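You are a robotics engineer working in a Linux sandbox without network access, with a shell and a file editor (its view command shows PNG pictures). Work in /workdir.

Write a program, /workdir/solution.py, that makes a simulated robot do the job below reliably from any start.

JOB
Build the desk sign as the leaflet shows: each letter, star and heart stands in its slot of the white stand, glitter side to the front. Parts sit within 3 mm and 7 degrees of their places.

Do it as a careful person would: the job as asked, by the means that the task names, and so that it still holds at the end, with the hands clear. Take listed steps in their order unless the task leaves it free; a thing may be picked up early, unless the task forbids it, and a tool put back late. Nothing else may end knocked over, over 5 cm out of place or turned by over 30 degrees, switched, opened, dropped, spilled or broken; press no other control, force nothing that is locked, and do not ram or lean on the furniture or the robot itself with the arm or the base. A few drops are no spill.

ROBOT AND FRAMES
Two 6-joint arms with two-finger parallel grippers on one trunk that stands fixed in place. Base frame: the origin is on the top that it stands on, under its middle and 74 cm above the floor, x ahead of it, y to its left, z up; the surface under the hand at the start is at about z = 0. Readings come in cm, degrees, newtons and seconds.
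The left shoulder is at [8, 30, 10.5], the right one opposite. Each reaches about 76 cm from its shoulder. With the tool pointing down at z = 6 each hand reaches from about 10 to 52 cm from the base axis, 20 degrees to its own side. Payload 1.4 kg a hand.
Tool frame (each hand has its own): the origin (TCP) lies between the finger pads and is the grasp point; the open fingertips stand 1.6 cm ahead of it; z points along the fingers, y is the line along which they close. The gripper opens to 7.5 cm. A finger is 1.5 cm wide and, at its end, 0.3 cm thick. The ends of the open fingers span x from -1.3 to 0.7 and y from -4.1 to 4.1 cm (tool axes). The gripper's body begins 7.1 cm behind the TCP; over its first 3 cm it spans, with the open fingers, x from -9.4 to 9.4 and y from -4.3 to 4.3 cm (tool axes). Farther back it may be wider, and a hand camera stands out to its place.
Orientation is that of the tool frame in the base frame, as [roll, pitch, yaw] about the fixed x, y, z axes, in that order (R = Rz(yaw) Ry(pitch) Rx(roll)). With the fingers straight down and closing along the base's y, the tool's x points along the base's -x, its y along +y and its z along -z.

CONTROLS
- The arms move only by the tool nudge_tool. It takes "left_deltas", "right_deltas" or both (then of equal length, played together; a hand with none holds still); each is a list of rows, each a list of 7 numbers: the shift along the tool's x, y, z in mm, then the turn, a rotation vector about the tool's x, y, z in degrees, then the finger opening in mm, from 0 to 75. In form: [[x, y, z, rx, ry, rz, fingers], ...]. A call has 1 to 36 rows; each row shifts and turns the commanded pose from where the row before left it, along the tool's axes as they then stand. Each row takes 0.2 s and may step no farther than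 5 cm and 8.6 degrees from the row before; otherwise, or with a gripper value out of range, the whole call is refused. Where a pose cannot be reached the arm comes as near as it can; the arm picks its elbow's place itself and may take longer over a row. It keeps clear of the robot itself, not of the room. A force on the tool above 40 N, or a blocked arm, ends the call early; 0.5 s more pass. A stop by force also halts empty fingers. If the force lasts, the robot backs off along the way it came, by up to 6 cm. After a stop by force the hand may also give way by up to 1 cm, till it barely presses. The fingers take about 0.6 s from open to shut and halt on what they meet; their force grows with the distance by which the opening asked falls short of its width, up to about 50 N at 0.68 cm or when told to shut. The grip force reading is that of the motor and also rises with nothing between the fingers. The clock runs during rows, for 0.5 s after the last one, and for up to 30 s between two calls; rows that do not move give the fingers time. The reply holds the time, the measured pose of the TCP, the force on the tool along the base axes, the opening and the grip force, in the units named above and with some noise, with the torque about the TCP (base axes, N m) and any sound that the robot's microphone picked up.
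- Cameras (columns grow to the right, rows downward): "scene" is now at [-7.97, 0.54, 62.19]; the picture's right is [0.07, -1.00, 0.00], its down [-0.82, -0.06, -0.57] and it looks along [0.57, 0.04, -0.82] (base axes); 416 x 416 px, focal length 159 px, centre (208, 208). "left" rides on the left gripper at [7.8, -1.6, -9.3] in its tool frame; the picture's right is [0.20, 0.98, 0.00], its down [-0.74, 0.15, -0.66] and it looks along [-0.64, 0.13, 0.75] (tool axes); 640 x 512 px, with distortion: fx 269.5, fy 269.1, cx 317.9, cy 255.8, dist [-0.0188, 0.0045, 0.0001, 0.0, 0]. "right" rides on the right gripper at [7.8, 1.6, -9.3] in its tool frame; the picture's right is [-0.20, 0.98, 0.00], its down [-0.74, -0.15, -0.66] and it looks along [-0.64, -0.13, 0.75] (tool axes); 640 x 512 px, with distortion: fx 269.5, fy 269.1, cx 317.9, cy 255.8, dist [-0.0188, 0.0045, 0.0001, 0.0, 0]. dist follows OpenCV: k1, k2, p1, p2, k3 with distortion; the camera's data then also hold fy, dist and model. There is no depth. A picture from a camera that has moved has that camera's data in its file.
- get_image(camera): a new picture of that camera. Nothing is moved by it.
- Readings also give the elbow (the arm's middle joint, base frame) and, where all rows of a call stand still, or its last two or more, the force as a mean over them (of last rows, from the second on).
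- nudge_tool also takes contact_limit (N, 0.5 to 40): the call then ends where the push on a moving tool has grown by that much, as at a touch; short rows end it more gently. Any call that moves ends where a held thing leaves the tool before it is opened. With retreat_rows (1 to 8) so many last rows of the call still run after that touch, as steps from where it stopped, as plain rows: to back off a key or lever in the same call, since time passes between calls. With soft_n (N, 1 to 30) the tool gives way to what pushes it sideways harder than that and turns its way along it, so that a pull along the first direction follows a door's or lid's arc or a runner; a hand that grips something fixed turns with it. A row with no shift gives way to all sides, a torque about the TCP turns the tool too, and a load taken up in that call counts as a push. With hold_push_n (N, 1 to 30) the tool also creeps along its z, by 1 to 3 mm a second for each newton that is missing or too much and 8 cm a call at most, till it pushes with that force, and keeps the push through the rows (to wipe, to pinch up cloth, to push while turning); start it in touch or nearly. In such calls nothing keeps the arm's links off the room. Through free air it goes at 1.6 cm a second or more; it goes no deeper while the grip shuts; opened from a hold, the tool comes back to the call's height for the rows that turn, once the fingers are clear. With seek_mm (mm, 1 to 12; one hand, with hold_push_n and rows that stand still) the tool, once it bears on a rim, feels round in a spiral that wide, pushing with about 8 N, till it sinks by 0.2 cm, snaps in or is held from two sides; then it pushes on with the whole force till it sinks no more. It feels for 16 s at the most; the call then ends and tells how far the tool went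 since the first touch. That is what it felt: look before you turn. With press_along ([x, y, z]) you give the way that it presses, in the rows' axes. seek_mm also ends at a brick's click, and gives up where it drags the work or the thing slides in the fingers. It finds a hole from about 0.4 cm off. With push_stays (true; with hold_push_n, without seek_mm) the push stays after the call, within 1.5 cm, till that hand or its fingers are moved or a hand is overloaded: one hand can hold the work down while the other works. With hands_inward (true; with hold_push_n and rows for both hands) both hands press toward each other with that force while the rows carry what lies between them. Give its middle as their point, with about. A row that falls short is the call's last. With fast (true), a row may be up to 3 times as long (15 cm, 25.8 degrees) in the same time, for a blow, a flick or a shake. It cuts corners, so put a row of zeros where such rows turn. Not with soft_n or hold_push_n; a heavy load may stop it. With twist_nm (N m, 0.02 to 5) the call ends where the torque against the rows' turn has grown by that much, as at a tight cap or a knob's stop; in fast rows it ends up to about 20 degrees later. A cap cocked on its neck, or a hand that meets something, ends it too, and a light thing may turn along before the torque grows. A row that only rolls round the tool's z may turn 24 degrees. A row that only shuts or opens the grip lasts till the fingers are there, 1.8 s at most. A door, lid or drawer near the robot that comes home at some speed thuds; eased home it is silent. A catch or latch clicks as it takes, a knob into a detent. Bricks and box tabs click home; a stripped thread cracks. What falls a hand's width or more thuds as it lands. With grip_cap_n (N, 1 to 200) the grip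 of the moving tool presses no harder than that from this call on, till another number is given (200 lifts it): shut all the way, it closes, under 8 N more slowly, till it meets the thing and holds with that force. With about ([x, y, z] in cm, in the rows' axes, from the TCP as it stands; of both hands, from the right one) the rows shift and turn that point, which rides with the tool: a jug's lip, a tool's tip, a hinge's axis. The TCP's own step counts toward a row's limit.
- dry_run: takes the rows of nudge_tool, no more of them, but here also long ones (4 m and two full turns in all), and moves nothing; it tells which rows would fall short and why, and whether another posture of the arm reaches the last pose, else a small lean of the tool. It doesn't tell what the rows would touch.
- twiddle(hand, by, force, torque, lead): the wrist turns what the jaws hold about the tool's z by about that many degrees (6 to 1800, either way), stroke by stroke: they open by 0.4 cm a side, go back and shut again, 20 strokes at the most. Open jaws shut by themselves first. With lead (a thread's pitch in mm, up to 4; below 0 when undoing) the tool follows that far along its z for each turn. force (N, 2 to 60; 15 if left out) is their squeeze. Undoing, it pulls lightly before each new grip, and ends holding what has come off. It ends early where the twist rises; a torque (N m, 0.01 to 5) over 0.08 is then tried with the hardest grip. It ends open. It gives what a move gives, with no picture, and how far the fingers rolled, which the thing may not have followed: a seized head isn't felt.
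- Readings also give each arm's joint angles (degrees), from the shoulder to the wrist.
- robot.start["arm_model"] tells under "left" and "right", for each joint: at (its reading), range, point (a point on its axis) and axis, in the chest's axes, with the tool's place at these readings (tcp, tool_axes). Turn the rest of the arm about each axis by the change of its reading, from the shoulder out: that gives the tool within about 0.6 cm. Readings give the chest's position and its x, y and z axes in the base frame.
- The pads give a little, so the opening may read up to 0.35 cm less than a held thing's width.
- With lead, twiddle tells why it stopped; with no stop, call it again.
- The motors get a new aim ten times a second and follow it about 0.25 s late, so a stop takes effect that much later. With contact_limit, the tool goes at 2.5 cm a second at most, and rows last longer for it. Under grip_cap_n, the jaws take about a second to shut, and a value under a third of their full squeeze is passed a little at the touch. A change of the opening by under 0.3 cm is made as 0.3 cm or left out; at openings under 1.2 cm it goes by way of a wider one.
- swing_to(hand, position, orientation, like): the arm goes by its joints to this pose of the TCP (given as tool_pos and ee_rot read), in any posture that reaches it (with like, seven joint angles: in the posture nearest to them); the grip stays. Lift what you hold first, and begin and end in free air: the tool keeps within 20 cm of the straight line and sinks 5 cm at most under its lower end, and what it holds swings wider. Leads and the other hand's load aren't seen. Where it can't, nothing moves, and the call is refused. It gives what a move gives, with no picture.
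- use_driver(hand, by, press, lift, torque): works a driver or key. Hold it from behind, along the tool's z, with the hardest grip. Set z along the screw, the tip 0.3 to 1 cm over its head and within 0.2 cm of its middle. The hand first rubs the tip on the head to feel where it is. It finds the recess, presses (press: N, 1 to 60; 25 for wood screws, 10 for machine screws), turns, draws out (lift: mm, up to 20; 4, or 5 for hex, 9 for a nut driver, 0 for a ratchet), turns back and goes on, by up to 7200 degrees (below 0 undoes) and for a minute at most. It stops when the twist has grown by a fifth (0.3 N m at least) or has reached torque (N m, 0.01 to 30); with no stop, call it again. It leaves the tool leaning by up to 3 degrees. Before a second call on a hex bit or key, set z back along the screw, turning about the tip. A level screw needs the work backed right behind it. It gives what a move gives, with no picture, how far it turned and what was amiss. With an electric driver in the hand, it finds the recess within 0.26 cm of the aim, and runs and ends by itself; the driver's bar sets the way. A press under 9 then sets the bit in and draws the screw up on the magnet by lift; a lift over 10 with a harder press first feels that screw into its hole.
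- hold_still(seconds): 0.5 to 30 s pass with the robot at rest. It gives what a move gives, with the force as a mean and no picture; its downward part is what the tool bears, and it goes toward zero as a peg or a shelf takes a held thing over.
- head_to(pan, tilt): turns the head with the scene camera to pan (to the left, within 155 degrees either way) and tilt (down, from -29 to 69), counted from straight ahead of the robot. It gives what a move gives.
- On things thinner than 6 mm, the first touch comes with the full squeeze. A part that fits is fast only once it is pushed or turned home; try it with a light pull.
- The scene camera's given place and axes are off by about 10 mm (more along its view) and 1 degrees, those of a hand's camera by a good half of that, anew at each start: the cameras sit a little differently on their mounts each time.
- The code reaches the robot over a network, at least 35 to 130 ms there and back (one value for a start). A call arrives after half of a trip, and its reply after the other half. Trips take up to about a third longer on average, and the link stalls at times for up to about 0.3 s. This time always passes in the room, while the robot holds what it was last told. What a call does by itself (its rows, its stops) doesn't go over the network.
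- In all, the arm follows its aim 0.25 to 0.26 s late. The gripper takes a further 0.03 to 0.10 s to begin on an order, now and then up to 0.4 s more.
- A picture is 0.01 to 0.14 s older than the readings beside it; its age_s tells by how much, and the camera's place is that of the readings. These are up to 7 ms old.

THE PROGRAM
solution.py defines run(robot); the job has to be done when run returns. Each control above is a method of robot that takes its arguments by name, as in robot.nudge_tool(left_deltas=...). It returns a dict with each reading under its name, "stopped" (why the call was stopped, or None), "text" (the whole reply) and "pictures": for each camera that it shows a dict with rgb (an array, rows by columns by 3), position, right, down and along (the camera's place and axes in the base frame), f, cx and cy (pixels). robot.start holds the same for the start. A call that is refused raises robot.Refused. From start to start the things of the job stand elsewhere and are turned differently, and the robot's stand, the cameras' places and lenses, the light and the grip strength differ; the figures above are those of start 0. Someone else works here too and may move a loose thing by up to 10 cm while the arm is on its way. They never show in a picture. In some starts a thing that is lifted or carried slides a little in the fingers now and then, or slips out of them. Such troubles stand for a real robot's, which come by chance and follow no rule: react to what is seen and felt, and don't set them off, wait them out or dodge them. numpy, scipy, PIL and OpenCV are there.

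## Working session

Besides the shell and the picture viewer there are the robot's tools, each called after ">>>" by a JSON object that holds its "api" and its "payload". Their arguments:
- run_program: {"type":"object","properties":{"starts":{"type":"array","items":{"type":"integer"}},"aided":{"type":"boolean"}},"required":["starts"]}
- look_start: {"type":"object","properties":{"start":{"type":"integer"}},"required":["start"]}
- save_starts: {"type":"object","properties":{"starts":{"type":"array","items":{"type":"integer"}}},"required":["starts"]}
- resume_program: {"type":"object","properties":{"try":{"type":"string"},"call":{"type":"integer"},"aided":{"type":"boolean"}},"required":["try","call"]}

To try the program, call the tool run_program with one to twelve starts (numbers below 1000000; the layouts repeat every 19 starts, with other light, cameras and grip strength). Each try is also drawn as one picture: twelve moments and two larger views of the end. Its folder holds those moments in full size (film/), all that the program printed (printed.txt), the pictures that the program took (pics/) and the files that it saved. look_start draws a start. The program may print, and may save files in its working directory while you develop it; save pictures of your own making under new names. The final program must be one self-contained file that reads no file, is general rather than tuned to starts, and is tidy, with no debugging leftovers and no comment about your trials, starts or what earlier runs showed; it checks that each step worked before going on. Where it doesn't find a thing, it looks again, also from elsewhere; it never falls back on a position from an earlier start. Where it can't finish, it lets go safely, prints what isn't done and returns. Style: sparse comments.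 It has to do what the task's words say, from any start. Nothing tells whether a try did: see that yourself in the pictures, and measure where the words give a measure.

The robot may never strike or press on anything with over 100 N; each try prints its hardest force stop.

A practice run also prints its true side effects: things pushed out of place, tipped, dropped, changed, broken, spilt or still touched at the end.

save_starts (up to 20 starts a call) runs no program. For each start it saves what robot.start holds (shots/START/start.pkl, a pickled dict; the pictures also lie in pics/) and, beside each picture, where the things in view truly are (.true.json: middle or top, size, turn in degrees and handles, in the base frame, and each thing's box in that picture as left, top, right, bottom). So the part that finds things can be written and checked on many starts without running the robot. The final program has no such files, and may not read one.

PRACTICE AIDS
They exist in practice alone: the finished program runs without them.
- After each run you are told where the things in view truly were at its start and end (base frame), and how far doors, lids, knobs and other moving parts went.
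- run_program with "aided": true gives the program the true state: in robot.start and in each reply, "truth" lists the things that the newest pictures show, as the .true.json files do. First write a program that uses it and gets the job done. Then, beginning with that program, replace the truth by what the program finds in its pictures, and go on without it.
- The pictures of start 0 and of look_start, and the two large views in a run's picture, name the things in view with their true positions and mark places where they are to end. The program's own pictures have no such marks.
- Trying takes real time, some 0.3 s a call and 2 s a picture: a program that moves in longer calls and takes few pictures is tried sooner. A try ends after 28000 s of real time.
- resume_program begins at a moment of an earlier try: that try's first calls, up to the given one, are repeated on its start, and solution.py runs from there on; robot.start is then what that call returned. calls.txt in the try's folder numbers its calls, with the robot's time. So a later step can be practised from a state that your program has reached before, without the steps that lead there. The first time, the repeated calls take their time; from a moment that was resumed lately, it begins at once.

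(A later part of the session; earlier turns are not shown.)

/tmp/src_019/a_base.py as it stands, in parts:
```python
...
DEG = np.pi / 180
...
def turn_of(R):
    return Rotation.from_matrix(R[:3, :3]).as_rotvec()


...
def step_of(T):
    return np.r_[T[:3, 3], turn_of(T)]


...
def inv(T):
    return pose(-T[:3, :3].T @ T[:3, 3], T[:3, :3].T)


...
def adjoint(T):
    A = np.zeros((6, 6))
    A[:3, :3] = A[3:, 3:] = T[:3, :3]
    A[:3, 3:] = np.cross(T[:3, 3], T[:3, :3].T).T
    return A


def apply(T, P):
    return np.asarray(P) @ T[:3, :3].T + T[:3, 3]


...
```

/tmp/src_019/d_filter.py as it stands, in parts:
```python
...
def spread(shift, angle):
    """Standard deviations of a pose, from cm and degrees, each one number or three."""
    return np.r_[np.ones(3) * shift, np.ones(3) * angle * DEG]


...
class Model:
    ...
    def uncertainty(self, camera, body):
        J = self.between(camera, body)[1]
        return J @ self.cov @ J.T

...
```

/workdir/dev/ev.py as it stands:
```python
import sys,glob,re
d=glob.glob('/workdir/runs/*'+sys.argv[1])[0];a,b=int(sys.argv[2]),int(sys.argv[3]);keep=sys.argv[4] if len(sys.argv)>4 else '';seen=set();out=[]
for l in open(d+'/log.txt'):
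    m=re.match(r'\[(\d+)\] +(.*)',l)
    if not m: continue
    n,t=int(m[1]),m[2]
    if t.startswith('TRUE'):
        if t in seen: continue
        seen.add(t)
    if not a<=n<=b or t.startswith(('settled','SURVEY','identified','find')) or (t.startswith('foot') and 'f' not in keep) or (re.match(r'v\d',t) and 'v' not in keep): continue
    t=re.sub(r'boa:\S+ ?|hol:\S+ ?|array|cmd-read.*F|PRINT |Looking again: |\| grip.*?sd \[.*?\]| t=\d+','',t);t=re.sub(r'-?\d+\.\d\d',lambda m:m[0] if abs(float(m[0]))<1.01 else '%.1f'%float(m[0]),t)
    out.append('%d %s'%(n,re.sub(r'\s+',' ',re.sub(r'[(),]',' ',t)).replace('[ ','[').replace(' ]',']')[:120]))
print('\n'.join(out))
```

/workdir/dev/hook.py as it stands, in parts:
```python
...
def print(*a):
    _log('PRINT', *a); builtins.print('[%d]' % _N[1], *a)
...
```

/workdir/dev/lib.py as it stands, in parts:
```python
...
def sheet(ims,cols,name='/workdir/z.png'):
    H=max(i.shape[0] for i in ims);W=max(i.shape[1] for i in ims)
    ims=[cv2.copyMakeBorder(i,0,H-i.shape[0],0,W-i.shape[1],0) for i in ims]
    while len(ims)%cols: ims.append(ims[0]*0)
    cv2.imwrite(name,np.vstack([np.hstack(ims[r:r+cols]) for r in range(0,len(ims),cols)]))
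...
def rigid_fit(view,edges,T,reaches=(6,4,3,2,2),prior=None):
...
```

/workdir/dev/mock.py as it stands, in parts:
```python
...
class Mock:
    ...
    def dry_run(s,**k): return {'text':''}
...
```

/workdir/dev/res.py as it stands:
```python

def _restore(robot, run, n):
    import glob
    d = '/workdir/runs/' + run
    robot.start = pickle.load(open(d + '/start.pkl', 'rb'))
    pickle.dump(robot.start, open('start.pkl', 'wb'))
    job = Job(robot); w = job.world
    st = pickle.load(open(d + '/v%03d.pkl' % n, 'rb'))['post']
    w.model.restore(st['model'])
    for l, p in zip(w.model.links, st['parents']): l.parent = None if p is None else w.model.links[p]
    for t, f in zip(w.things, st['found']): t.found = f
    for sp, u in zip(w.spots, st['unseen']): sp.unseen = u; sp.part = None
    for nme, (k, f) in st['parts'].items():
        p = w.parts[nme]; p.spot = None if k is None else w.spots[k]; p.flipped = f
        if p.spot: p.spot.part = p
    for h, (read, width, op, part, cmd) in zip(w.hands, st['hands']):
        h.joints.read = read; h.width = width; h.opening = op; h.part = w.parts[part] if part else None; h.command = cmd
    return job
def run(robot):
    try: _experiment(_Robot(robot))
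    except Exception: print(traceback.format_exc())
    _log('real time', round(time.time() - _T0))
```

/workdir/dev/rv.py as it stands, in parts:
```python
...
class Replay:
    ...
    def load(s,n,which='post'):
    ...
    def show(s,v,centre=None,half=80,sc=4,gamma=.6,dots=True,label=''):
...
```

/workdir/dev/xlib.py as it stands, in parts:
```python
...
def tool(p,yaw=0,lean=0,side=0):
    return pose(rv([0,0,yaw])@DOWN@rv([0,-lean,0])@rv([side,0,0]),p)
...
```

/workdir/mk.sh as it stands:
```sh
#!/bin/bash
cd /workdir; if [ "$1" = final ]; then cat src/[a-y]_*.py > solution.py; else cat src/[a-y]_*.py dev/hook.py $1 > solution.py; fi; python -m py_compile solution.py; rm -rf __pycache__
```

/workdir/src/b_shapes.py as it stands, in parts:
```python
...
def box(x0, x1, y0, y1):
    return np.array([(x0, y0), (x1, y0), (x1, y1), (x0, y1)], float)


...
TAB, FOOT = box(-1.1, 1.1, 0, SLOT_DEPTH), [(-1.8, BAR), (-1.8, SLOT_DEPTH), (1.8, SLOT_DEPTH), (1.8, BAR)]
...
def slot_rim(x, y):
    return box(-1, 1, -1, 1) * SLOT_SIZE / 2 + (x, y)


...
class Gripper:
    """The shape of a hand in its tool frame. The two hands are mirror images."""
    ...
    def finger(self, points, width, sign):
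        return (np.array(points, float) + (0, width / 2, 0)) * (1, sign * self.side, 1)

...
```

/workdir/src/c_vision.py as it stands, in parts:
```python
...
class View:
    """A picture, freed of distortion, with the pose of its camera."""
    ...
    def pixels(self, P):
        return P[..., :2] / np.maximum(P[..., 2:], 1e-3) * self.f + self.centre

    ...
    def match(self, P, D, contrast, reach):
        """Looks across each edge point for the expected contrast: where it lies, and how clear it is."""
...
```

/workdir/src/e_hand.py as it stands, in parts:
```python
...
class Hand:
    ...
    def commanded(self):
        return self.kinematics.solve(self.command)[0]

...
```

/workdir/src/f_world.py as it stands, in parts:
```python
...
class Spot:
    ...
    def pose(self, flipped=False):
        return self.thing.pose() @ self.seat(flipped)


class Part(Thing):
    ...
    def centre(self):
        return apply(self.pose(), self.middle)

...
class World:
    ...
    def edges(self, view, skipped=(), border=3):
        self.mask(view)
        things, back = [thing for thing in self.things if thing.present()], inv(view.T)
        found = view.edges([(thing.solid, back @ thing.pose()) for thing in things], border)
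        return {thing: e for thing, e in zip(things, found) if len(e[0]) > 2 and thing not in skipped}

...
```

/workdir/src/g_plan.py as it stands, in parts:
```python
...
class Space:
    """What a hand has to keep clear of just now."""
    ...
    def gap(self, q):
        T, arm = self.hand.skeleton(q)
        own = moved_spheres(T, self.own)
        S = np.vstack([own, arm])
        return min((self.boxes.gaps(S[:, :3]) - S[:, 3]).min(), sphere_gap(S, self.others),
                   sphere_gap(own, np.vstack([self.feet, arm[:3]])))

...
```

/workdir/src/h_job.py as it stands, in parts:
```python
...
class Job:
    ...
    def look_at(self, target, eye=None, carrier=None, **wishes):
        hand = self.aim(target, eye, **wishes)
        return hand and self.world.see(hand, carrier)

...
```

View /workdir/z.png

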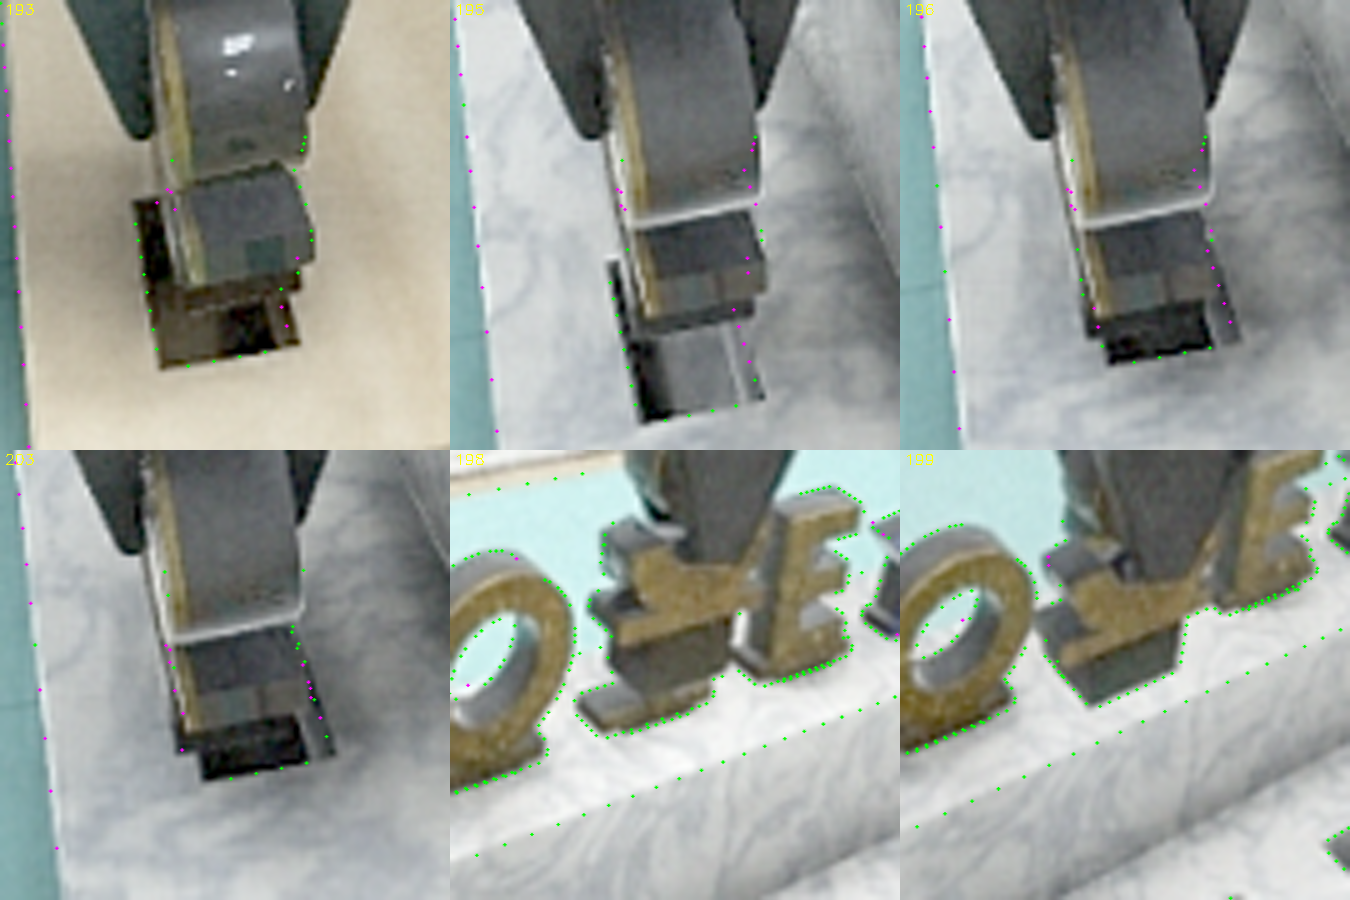

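```bash
cd /workdir/dev; cat > an8.py <<'EOF'
from rv import *
r=Replay(glob.glob('/workdir/runs/*'+sys.argv[1])[0]);ims=[]
for n in map(int,sys.argv[2:]):
    v=r.load(n);ims.append(r.show(v,None,sc=2.4,label=str(n),gamma=.6)[300:1229,:])
sheet(ims,1)
EOF
python an8.py 021_start122 196
```

```text
(no output)
```

View /workdir/z.png

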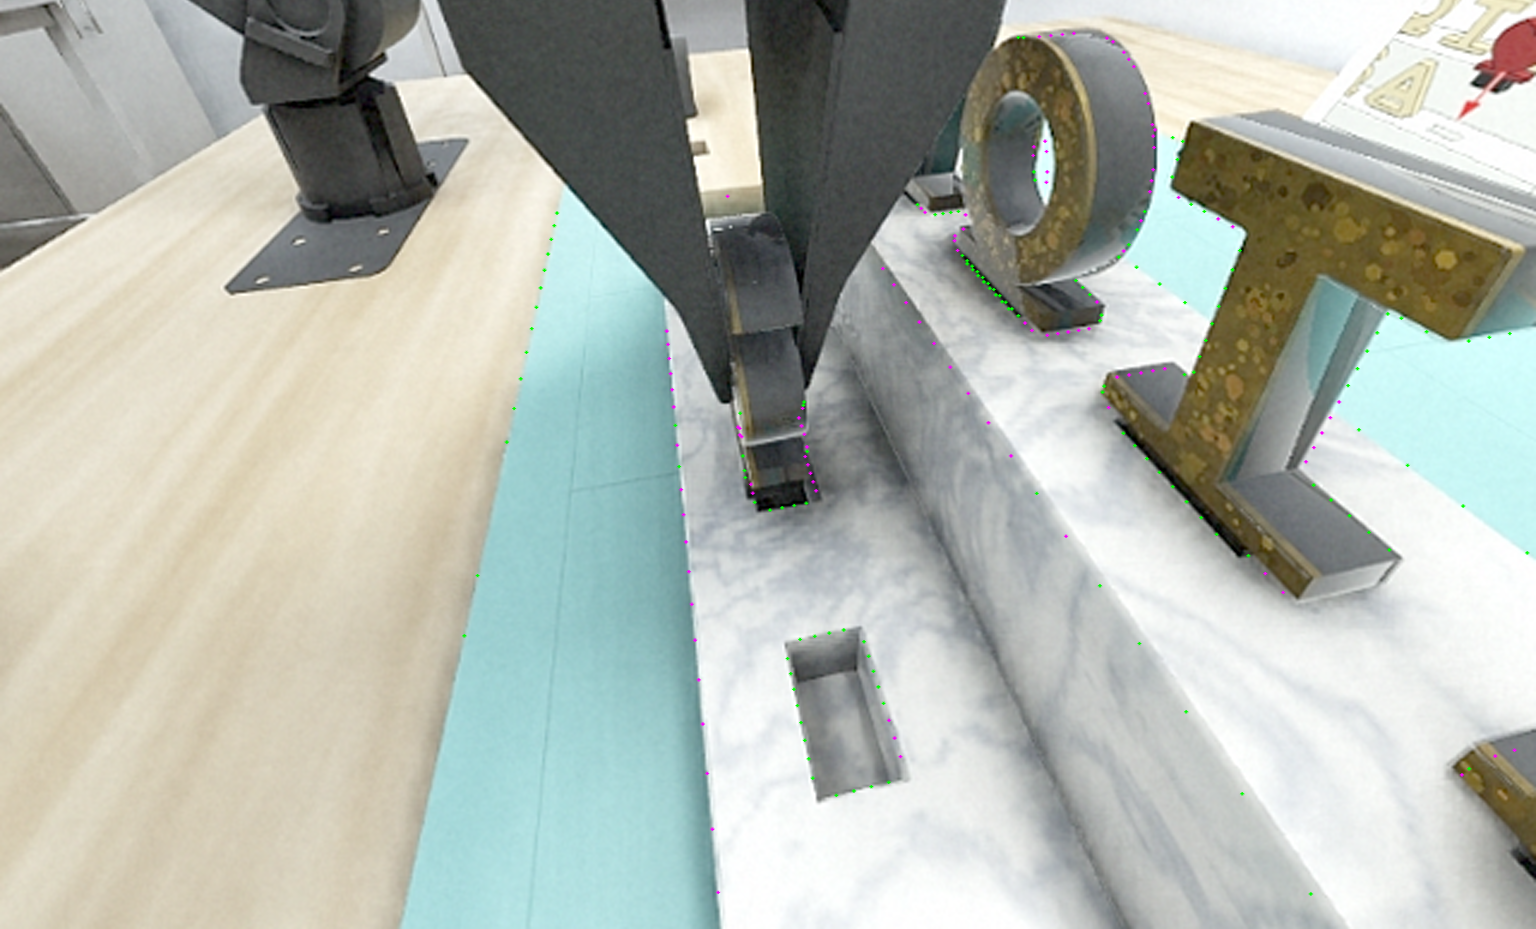

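```bash
cd /workdir/dev; cat > an9.py <<'EOF'
from rv import *
r=Replay(glob.glob('/workdir/runs/*'+sys.argv[1])[0]);w=r.w
sd=lambda v:np.r_[v[:3]*10,v[3:]/DEG].round(1)
slot=w.spots[int(sys.argv[2])].T@pose((0,0,1.2))
for n in map(int,sys.argv[3:]):
    v=r.load(n,'pre');U0=w.model.uncertainty(v.camera,w.stand);T0=inv(v.T)@w.stand.pose();A=adjoint(inv(slot))
    v=r.load(n);E=w.edges(v)[w.stand];T=inv(v.T)@w.stand.pose()
    F,H,res,wt=rigid_fit(v,E,T,prior=np.diag(spread(.5,2)**-2))
    u,nn,cl=v.match(apply(T,E[0]),E[1]@T[:3,:3].T,E[2],3);miss=np.sum((u-v.pixels(apply(T,E[0])))*nn,1)
    print(n,v.eye.name,'free-post',sd(step_of(inv(T@slot)@F@slot)),'post-pre',sd(step_of(inv(T0@slot)@T@slot)),'presd',sd(np.sqrt(np.diag(A@U0@A.T))),'res %.2f -> %.2f'%(np.sqrt(np.average(miss**2,weights=cl)),np.sqrt(np.average(res**2,weights=wt))),'clear %.0f'%cl.sum())
EOF
python an9.py 021_start122 6 72 73; python an9.py 021_start122 7 194 195 196 201 202 203 204 205 220 240
```

```text
72 left free-post [-0.1  0.2 -0.1  0.3 -0.1 -0. ] post-pre [ 0.6  0.4 -0.5  0.   0.  -0.2] presd [1.6 1.7 0.7 0.3 0.3 0.3] res 0.58 -> 0.52 clear 85
73 left free-post [ 0.1  0.1  0.  -0.1 -0.  -0.1] post-pre [ 1.1  1.1 -0.1  0.2 -0.1 -0.1] presd [1.1 1.  0.6 0.2 0.2 0.2] res 1.23 -> 0.69 clear 53
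194 right free-post [ 0.5 -0.   0.3  0.6  0.2  0.1] post-pre [0.1 0.3 0.4 0.1 0.1 0.1] presd [1.7 1.8 0.8 0.3 0.3 0.3] res 0.58 -> 0.59 clear 96
195 right free-post [ 0.1 -0.  -0.1 -0.1 -0.1  0. ] post-pre [-0.2  0.1  0.8  0.1  0.   0. ] presd [1.2 1.  0.7 0.2 0.2 0.2] res 0.80 -> 0.62 clear 71
196 right free-post [ 0.1  0.1 -0.  -0.2 -0.1 -0.1] post-pre [ 0.6  1.4  0.1  0.2 -0.1 -0.2] presd [0.9 0.9 0.5 0.2 0.2 0.2] res 1.17 -> 0.82 clear 64
201 right free-post [ 0.4 -0.1  0.3  0.2  0.2 -0.1] post-pre [ 0.3  0.4  0.1  0.  -0.  -0.1] presd [0.5 0.4 0.3 0.1 0.1 0.1] res 0.55 -> 0.57 clear 89
202 right free-post [ 0.1  0.  -0.  -0.1 -0.2 -0.1] post-pre [-0.5  0.8  0.6  0.1  0.1 -0.1] presd [1.2 1.  0.7 0.2 0.2 0.2] res 0.75 -> 0.67 clear 73
203 right free-post [ 0.  -0.  -0.1 -0.2 -0.3 -0.1] post-pre [-0.1  0.6  0.3  0.1 -0.  -0.1] presd [0.9 0.9 0.5 0.2 0.2 0.2] res 1.02 -> 0.80 clear 64
204 right free-post [ 0.1  0.  -0.1 -0.2 -0.2 -0.1] post-pre [-0.4  1.   0.6  0.1  0.1 -0.1] presd [1.6 1.6 0.7 0.3 0.2 0.4] res 0.94 -> 0.82 clear 65
205 right free-post [ 0.1 -0.   0.  -0.2 -0.1 -0.1] post-pre [-0.   1.   0.4  0.1  0.  -0.1] presd [1.5 1.5 0.7 0.2 0.2 0.4] res 0.99 -> 0.83 clear 65
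220 right free-post [ 0.2  0.5 -0.1 -0.2 -0.4 -0.8] post-pre [ 0.2  1.2  0.1  0.1  0.  -0.1] presd [1.6 1.6 0.7 0.2 0.2 0.4] res 0.89 -> 0.74 clear 64
240 right free-post [ 0.2 -0.1  0.2  0.6  0.1 -0.1] post-pre [-0.3 -0.3  0.  -0.   0.   0. ] presd [0.6 0.5 0.3 0.1 0.1 0.1] res 0.46 -> 0.53 clear 89
```

```bash
cd /workdir/dev; cat > an10.py <<'EOF'
from rv import *
r=Replay(glob.glob('/workdir/runs/*'+sys.argv[1])[0]);w=r.w
n=int(sys.argv[2]);v=r.load(n);P,D,c=w.edges(v)[w.stand];T=inv(v.T)@w.stand.pose()
u,nn,cl=v.match(apply(T,P),D@T[:3,:3].T,c,4);U=v.pixels(apply(T,P))
im=cv2.resize((255*(v.rgb/255)**1.).astype(np.uint8),None,fx=5,fy=5,interpolation=cv2.INTER_CUBIC)
f=lambda p:tuple(np.round(((p+.5)*5-.5)*16).astype(int))
for a,b,k in zip(U,u,cl):
    cv2.circle(im,f(a),30,(255,0,0),-1,cv2.LINE_AA,4)
    if k>.05: cv2.circle(im,f(b),int(20+30*k),(0,200,0),1,cv2.LINE_AA,4)
im=im[::-1,::-1,::-1];cv2.imwrite('/workdir/z.png',im[1050:2350,1300:2800])
EOF
python an10.py 021_start122 196
```

```text
(no output)
```

View /workdir/z.png

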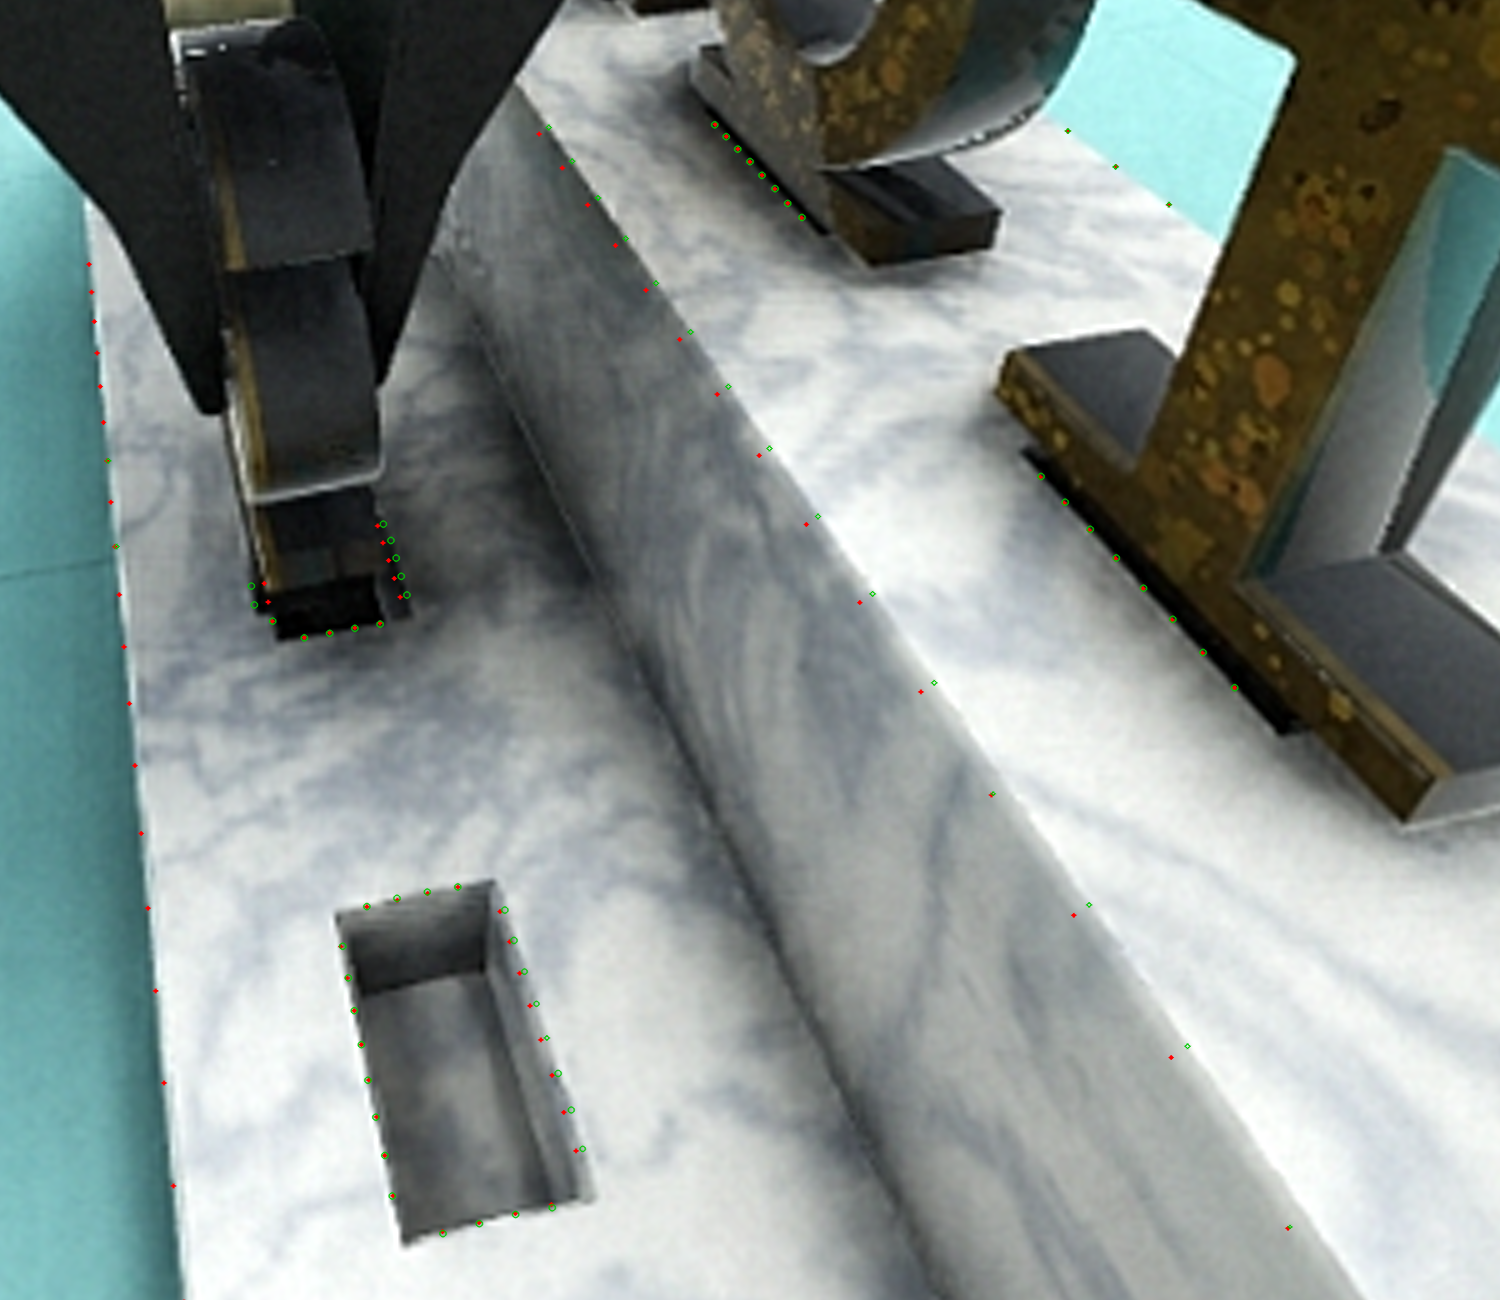

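```bash
cd /workdir/dev; cat > an11.py <<'EOF'
from rv import *
r=Replay(glob.glob('/workdir/runs/*'+sys.argv[1])[0]);w=r.w;p=w.parts[sys.argv[2]];ims=[]
for n in map(int,sys.argv[3:]):
    v=r.load(n);back=inv(v.T);sc=7
    im=cv2.resize((255*(v.rgb/255)**.55).astype(np.uint8),None,fx=sc,fy=sc,interpolation=cv2.INTER_CUBIC)
    f=lambda P:np.round(((v.pixels(apply(back,P))+.5)*sc-.5)*16).astype(np.int32)
    for y in(-.57,.59):
        for loop,c in((TAB,(255,0,0)),(box(-1.8,1.8,1.2,1.6),(255,255,0))): cv2.polylines(im,[f(apply(p.pose(),np.c_[loop[:,0],np.full(4,y),loop[:,1]]))],True,c,1,cv2.LINE_AA,4)
    h=v.eye
    for s in(1,-1): cv2.polylines(im,[f(apply(h.tool.pose(),h.gripper.finger(Gripper.FAR[2:]+Gripper.TIP,h.width+.06,s)))],False,(0,255,255),1,cv2.LINE_AA,4)
    for s in w.spots: cv2.polylines(im,[f(apply(s.pose(),np.c_[slot_rim(0,0),np.full(4,1.2)]))],True,(0,255,0),1,cv2.LINE_AA,4) if np.linalg.norm(s.pose()[:3,3]-p.pose()[:3,3])<5 else 0
    x,y=f(apply(p.pose(),(0,0,1.)))//16;ims.append(im[y-330:y+330,x-250:x+250][::-1,::-1,::-1].copy());print(n,(p.T[:3,3]*10).round(1),(turn_of(p.T[:3,:3]@np.diag([1,1,1]))/DEG).round(1),p.T[:3,1].round(3))
sheet(ims,3)
EOF
python an11.py 021_start122 S 193 195 196 203 205 240
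```

```text
193 [ 4.1 -0.3 38.7] [178.5  -0.  -22.9] [-0. -1.  0.]
195 [ 4.1 -0.3 38.7] [178.5  -0.  -22.9] [-0. -1.  0.]
196 [ 4.1 -0.3 38.7] [178.5  -0.  -22.9] [-0. -1.  0.]
203 [ 7.1 -0.6 41.3] [-178.1    0.3   23.3] [-0.   -1.   -0.01]
205 [ 7.1 -0.6 41.3] [-178.1    0.3   23.2] [-0.   -1.   -0.01]
240 [ 8.2 -1.7 41.9] [-177.1   -0.    24.2] [-0.   -1.   -0.02]
```

View /workdir/z.png

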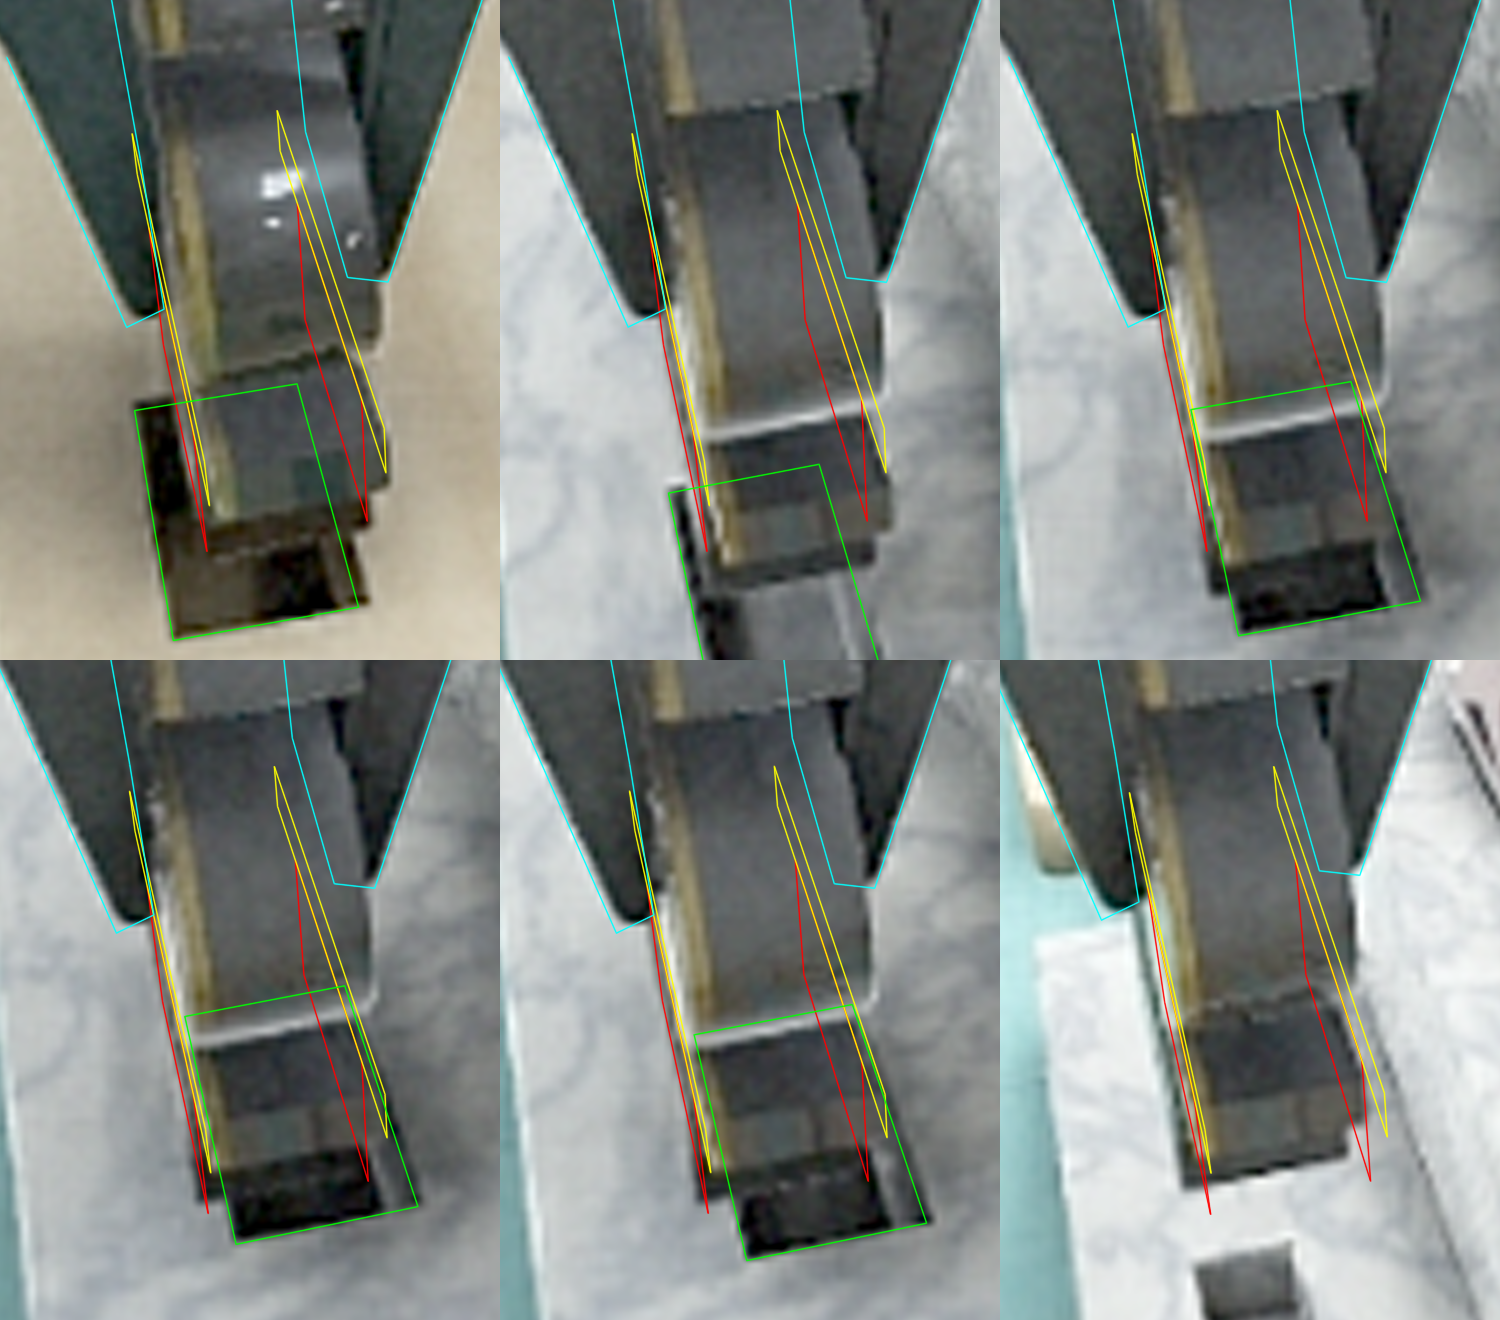

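```bash
cd /workdir; python dev/ev.py 021_start122 1264 1296 fv | cut -c1-130; sed -n '1269,1275p' runs/021_start122/calls.txt
cat > dev/x6.py <<'EOF'
def _experiment(robot):
    job = _restore(robot, '021_start122', 79); w = job.world; hand = w.hands[1]; part = w.parts['U']
    v = View(pickle.load(open('/workdir/runs/021_start122/v079.pkl', 'rb'))['pic']); v.T = hand.camera.pose()
    real = robot._r.nudge_tool
    def nudge(**k):
        builtins.print('DRY', robot._r.dry_run(**k)['text'][:300])
        r = real(**k); builtins.print([l[:330] for l in r['text'].split('\n') if not l.startswith(('left_', 'right_', 'chest', 'head', 'clock', 'truth'))]); return r
    robot.nudge_tool = nudge
    try: job.look_at(part.centre(), hand, line=part.pose()[:3, 1], elevation=30, distance=19, unlike=[v])
    except Trouble as t: builtins.print(t)
    builtins.print(hand.commanded() / DEG, Space(w, hand).gap(hand.commanded()), w.hands[0].commanded() / DEG)
EOF
./mk.sh "dev/res.py dev/x6.py"
```

```text
1265 v353 left sta:70/0.92 !
1266 closed 1.1 [0.19 0.16 -0.21 0.01 -0.15 -0.53]
1267 v354 left sta:21/0.92 A:17/1.00 
1269 v355 left sta:20/0.87 !A:25/0.40 
1269 INSPECT True
1271 v356 left sta:20/0.59 A:32/0.60 
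1272 !! None [-0.3 -2.0 2.8 -1.3 0.37 0.39] []
1273 v357 right A:23/0.72 
1273 v357 right A:19/0.81 
1273 refit True [4.5 -0.06 -0.13 -0.18 -21.3 -0.03]
1274 !! None [-0.4 -1.9 2.7 -1.1 0.24 0.1] []
1275 v358 right A:19/0.77 
1276 v359 left sta:22/0.46 A:36/0.48 
1277 PLACE A 10 0
1279 v360 left A:37/0.53 
1281 v361 left !A:14/0.34 
1282 foot [-0.32 2.1 17.6 0.44 0.01 -0.09] [0.2 0.5 0.4] w 1.1
1283 v362 left !A:16/0.31 
1284 foot [0.35 -0.81 17.6 -0.17 0.16 -0.08] [0.2 1.2 1.9] w 1.1
1285 foot [0.04 -0.44 16.9 -0.04 0.2 0.19] [0.6 1.2 0.8] w 1.1
1286 foot [0.75 0.37 5.8 0.07 0.09 0.28] [-0.2 -0.2 2.9] w 1.1
1287 foot [0.35 0.49 5.7 0.1 0.69 0.2] [2.1 -1.0 8.3] w 1.1
1288 foot [-0.43 1.0 5.6 0.41 0.98 0.09] [0.8 -1.6 15.0] w 1.1
1288 !! None [-0.26 -1.9 -2.8 3.8 -0.44 -0.16] []
1289 foot [-0.49 -0.99 6.1 0.02 1. 0.12] [-1.6 -0.5 -1.3] w 1.1
1289 INSPECT True
1291 v363 left A:38/0.54 
1293 v364 right A:31/0.74 
1293 v364 right A:28/1.00 
1293 refit True [-3.1 0.08 1.3 0.24 20. 0.15]
1295 v365 right A:29/1.00 
1296 v366 left A:28/0.71 
1269 2637.6 s get_image
1270 2641.8 s nudge_tool
1271 2641.8 s get_image
1272 2646.1 s nudge_tool
1273 2646.2 s get_image
1274 2647.9 s nudge_tool
1275 2648.0 s get_image
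```

>>> {"api": "resume_program", "payload": {"try": "021_start122", "call": 221, "aided": true}}

```text
start 122: the program ran to its end; ended at 422 s after 3 calls; force stops 0; side effects: sign u is still touched; picture: runs/022_start122/film.png
truly, at the start (base frame, cm): sign stand middle [27.0, -0.8, 3.9], turned -90.0 degrees; standing star middle [24.0, -26.7, 4.1], turned -90.0 degrees; standing v letter middle [33.0, -30.3, 4.0], turned -90.0 degrees; standing o letter middle [24.0, -33.9, 4.2], turned -90.0 degrees; standing t letter middle [24.0, 25.1, 4.0], turned 90.0 degrees; standing e letter middle [33.0, 35.5, 4.0], turned -90.0 degrees; standing star middle [33.0, 28.7, 4.1], turned -90.0 degrees; standing u letter middle [33.0, 21.9, 4.1], turned 90.0 degrees; standing s letter middle [33.0, -23.5, 4.1], turned 90.0 degrees; standing a letter middle [24.0, 32.3, 4.1], turned -90.0 degrees; standing heart middle [33.0, -37.1, 3.9], turned -90.0 degrees; letter holder middle [28.5, 28.7, 1.7], turned -90.0 degrees; letter holder middle [28.5, -30.3, 1.7], turned -90.0 degrees; work board middle [34.0, -0.8, 0.4], turned -90.0 degrees; sign leaflet middle [62.9, -2.1, 13.3], turned -90.0 degrees
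truly, at the end (base frame, cm): sign stand middle [27.0, -0.8, 3.9], turned -90.0 degrees; standing star middle [29.4, 12.2, 8.6], turned -90.0 degrees; standing v letter middle [29.4, 7.0, 8.5], turned -90.0 degrees; standing o letter middle [29.4, 1.8, 8.7], turned -90.0 degrees; standing t letter middle [29.4, -3.4, 8.5], turned -90.0 degrees; standing e letter middle [29.4, -8.6, 8.5], turned -89.0 degrees; standing star middle [29.4, -13.8, 8.6], turned -89.0 degrees; standing u letter middle [27.3, 5.2, 18.9], turned 0.0 degrees; standing s letter middle [33.0, -23.5, 4.1], turned 90.0 degrees; standing a letter middle [24.3, 32.3, 4.0], turned -90.0 degrees; standing heart middle [32.9, -37.0, 3.9], turned -90.0 degrees; work board middle [34.0, -0.8, 0.4], turned -90.0 degrees; letter holder middle [28.8, 28.7, 1.7], turned -90.0 degrees; letter holder middle [28.5, -30.3, 1.7], turned -90.0 degrees; sign leaflet middle [62.9, -2.1, 13.3], turned -90.0 degrees
DRY right hand would fall short: row 2, 3 (row 2: the arm would meet the other arm; short by 1.0 cm and 3.0 degrees; another posture of the arm reaches the last pose)
['right hand out of reach, approached as far as the arm can: row 2 (row 2: the arm would meet the other arm; short by 1.1 cm and 3.0 degrees)', "right joints allow a turn about the tool's z of: [0.0, 0.0]"]
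the right hand was stopped: it fell short
[ 32.67   1.4   72.62  78.   -39.5  -44.99] 3.092103321465302 [-50.7    9.84  76.34  83.37 -14.74 -47.46]
```

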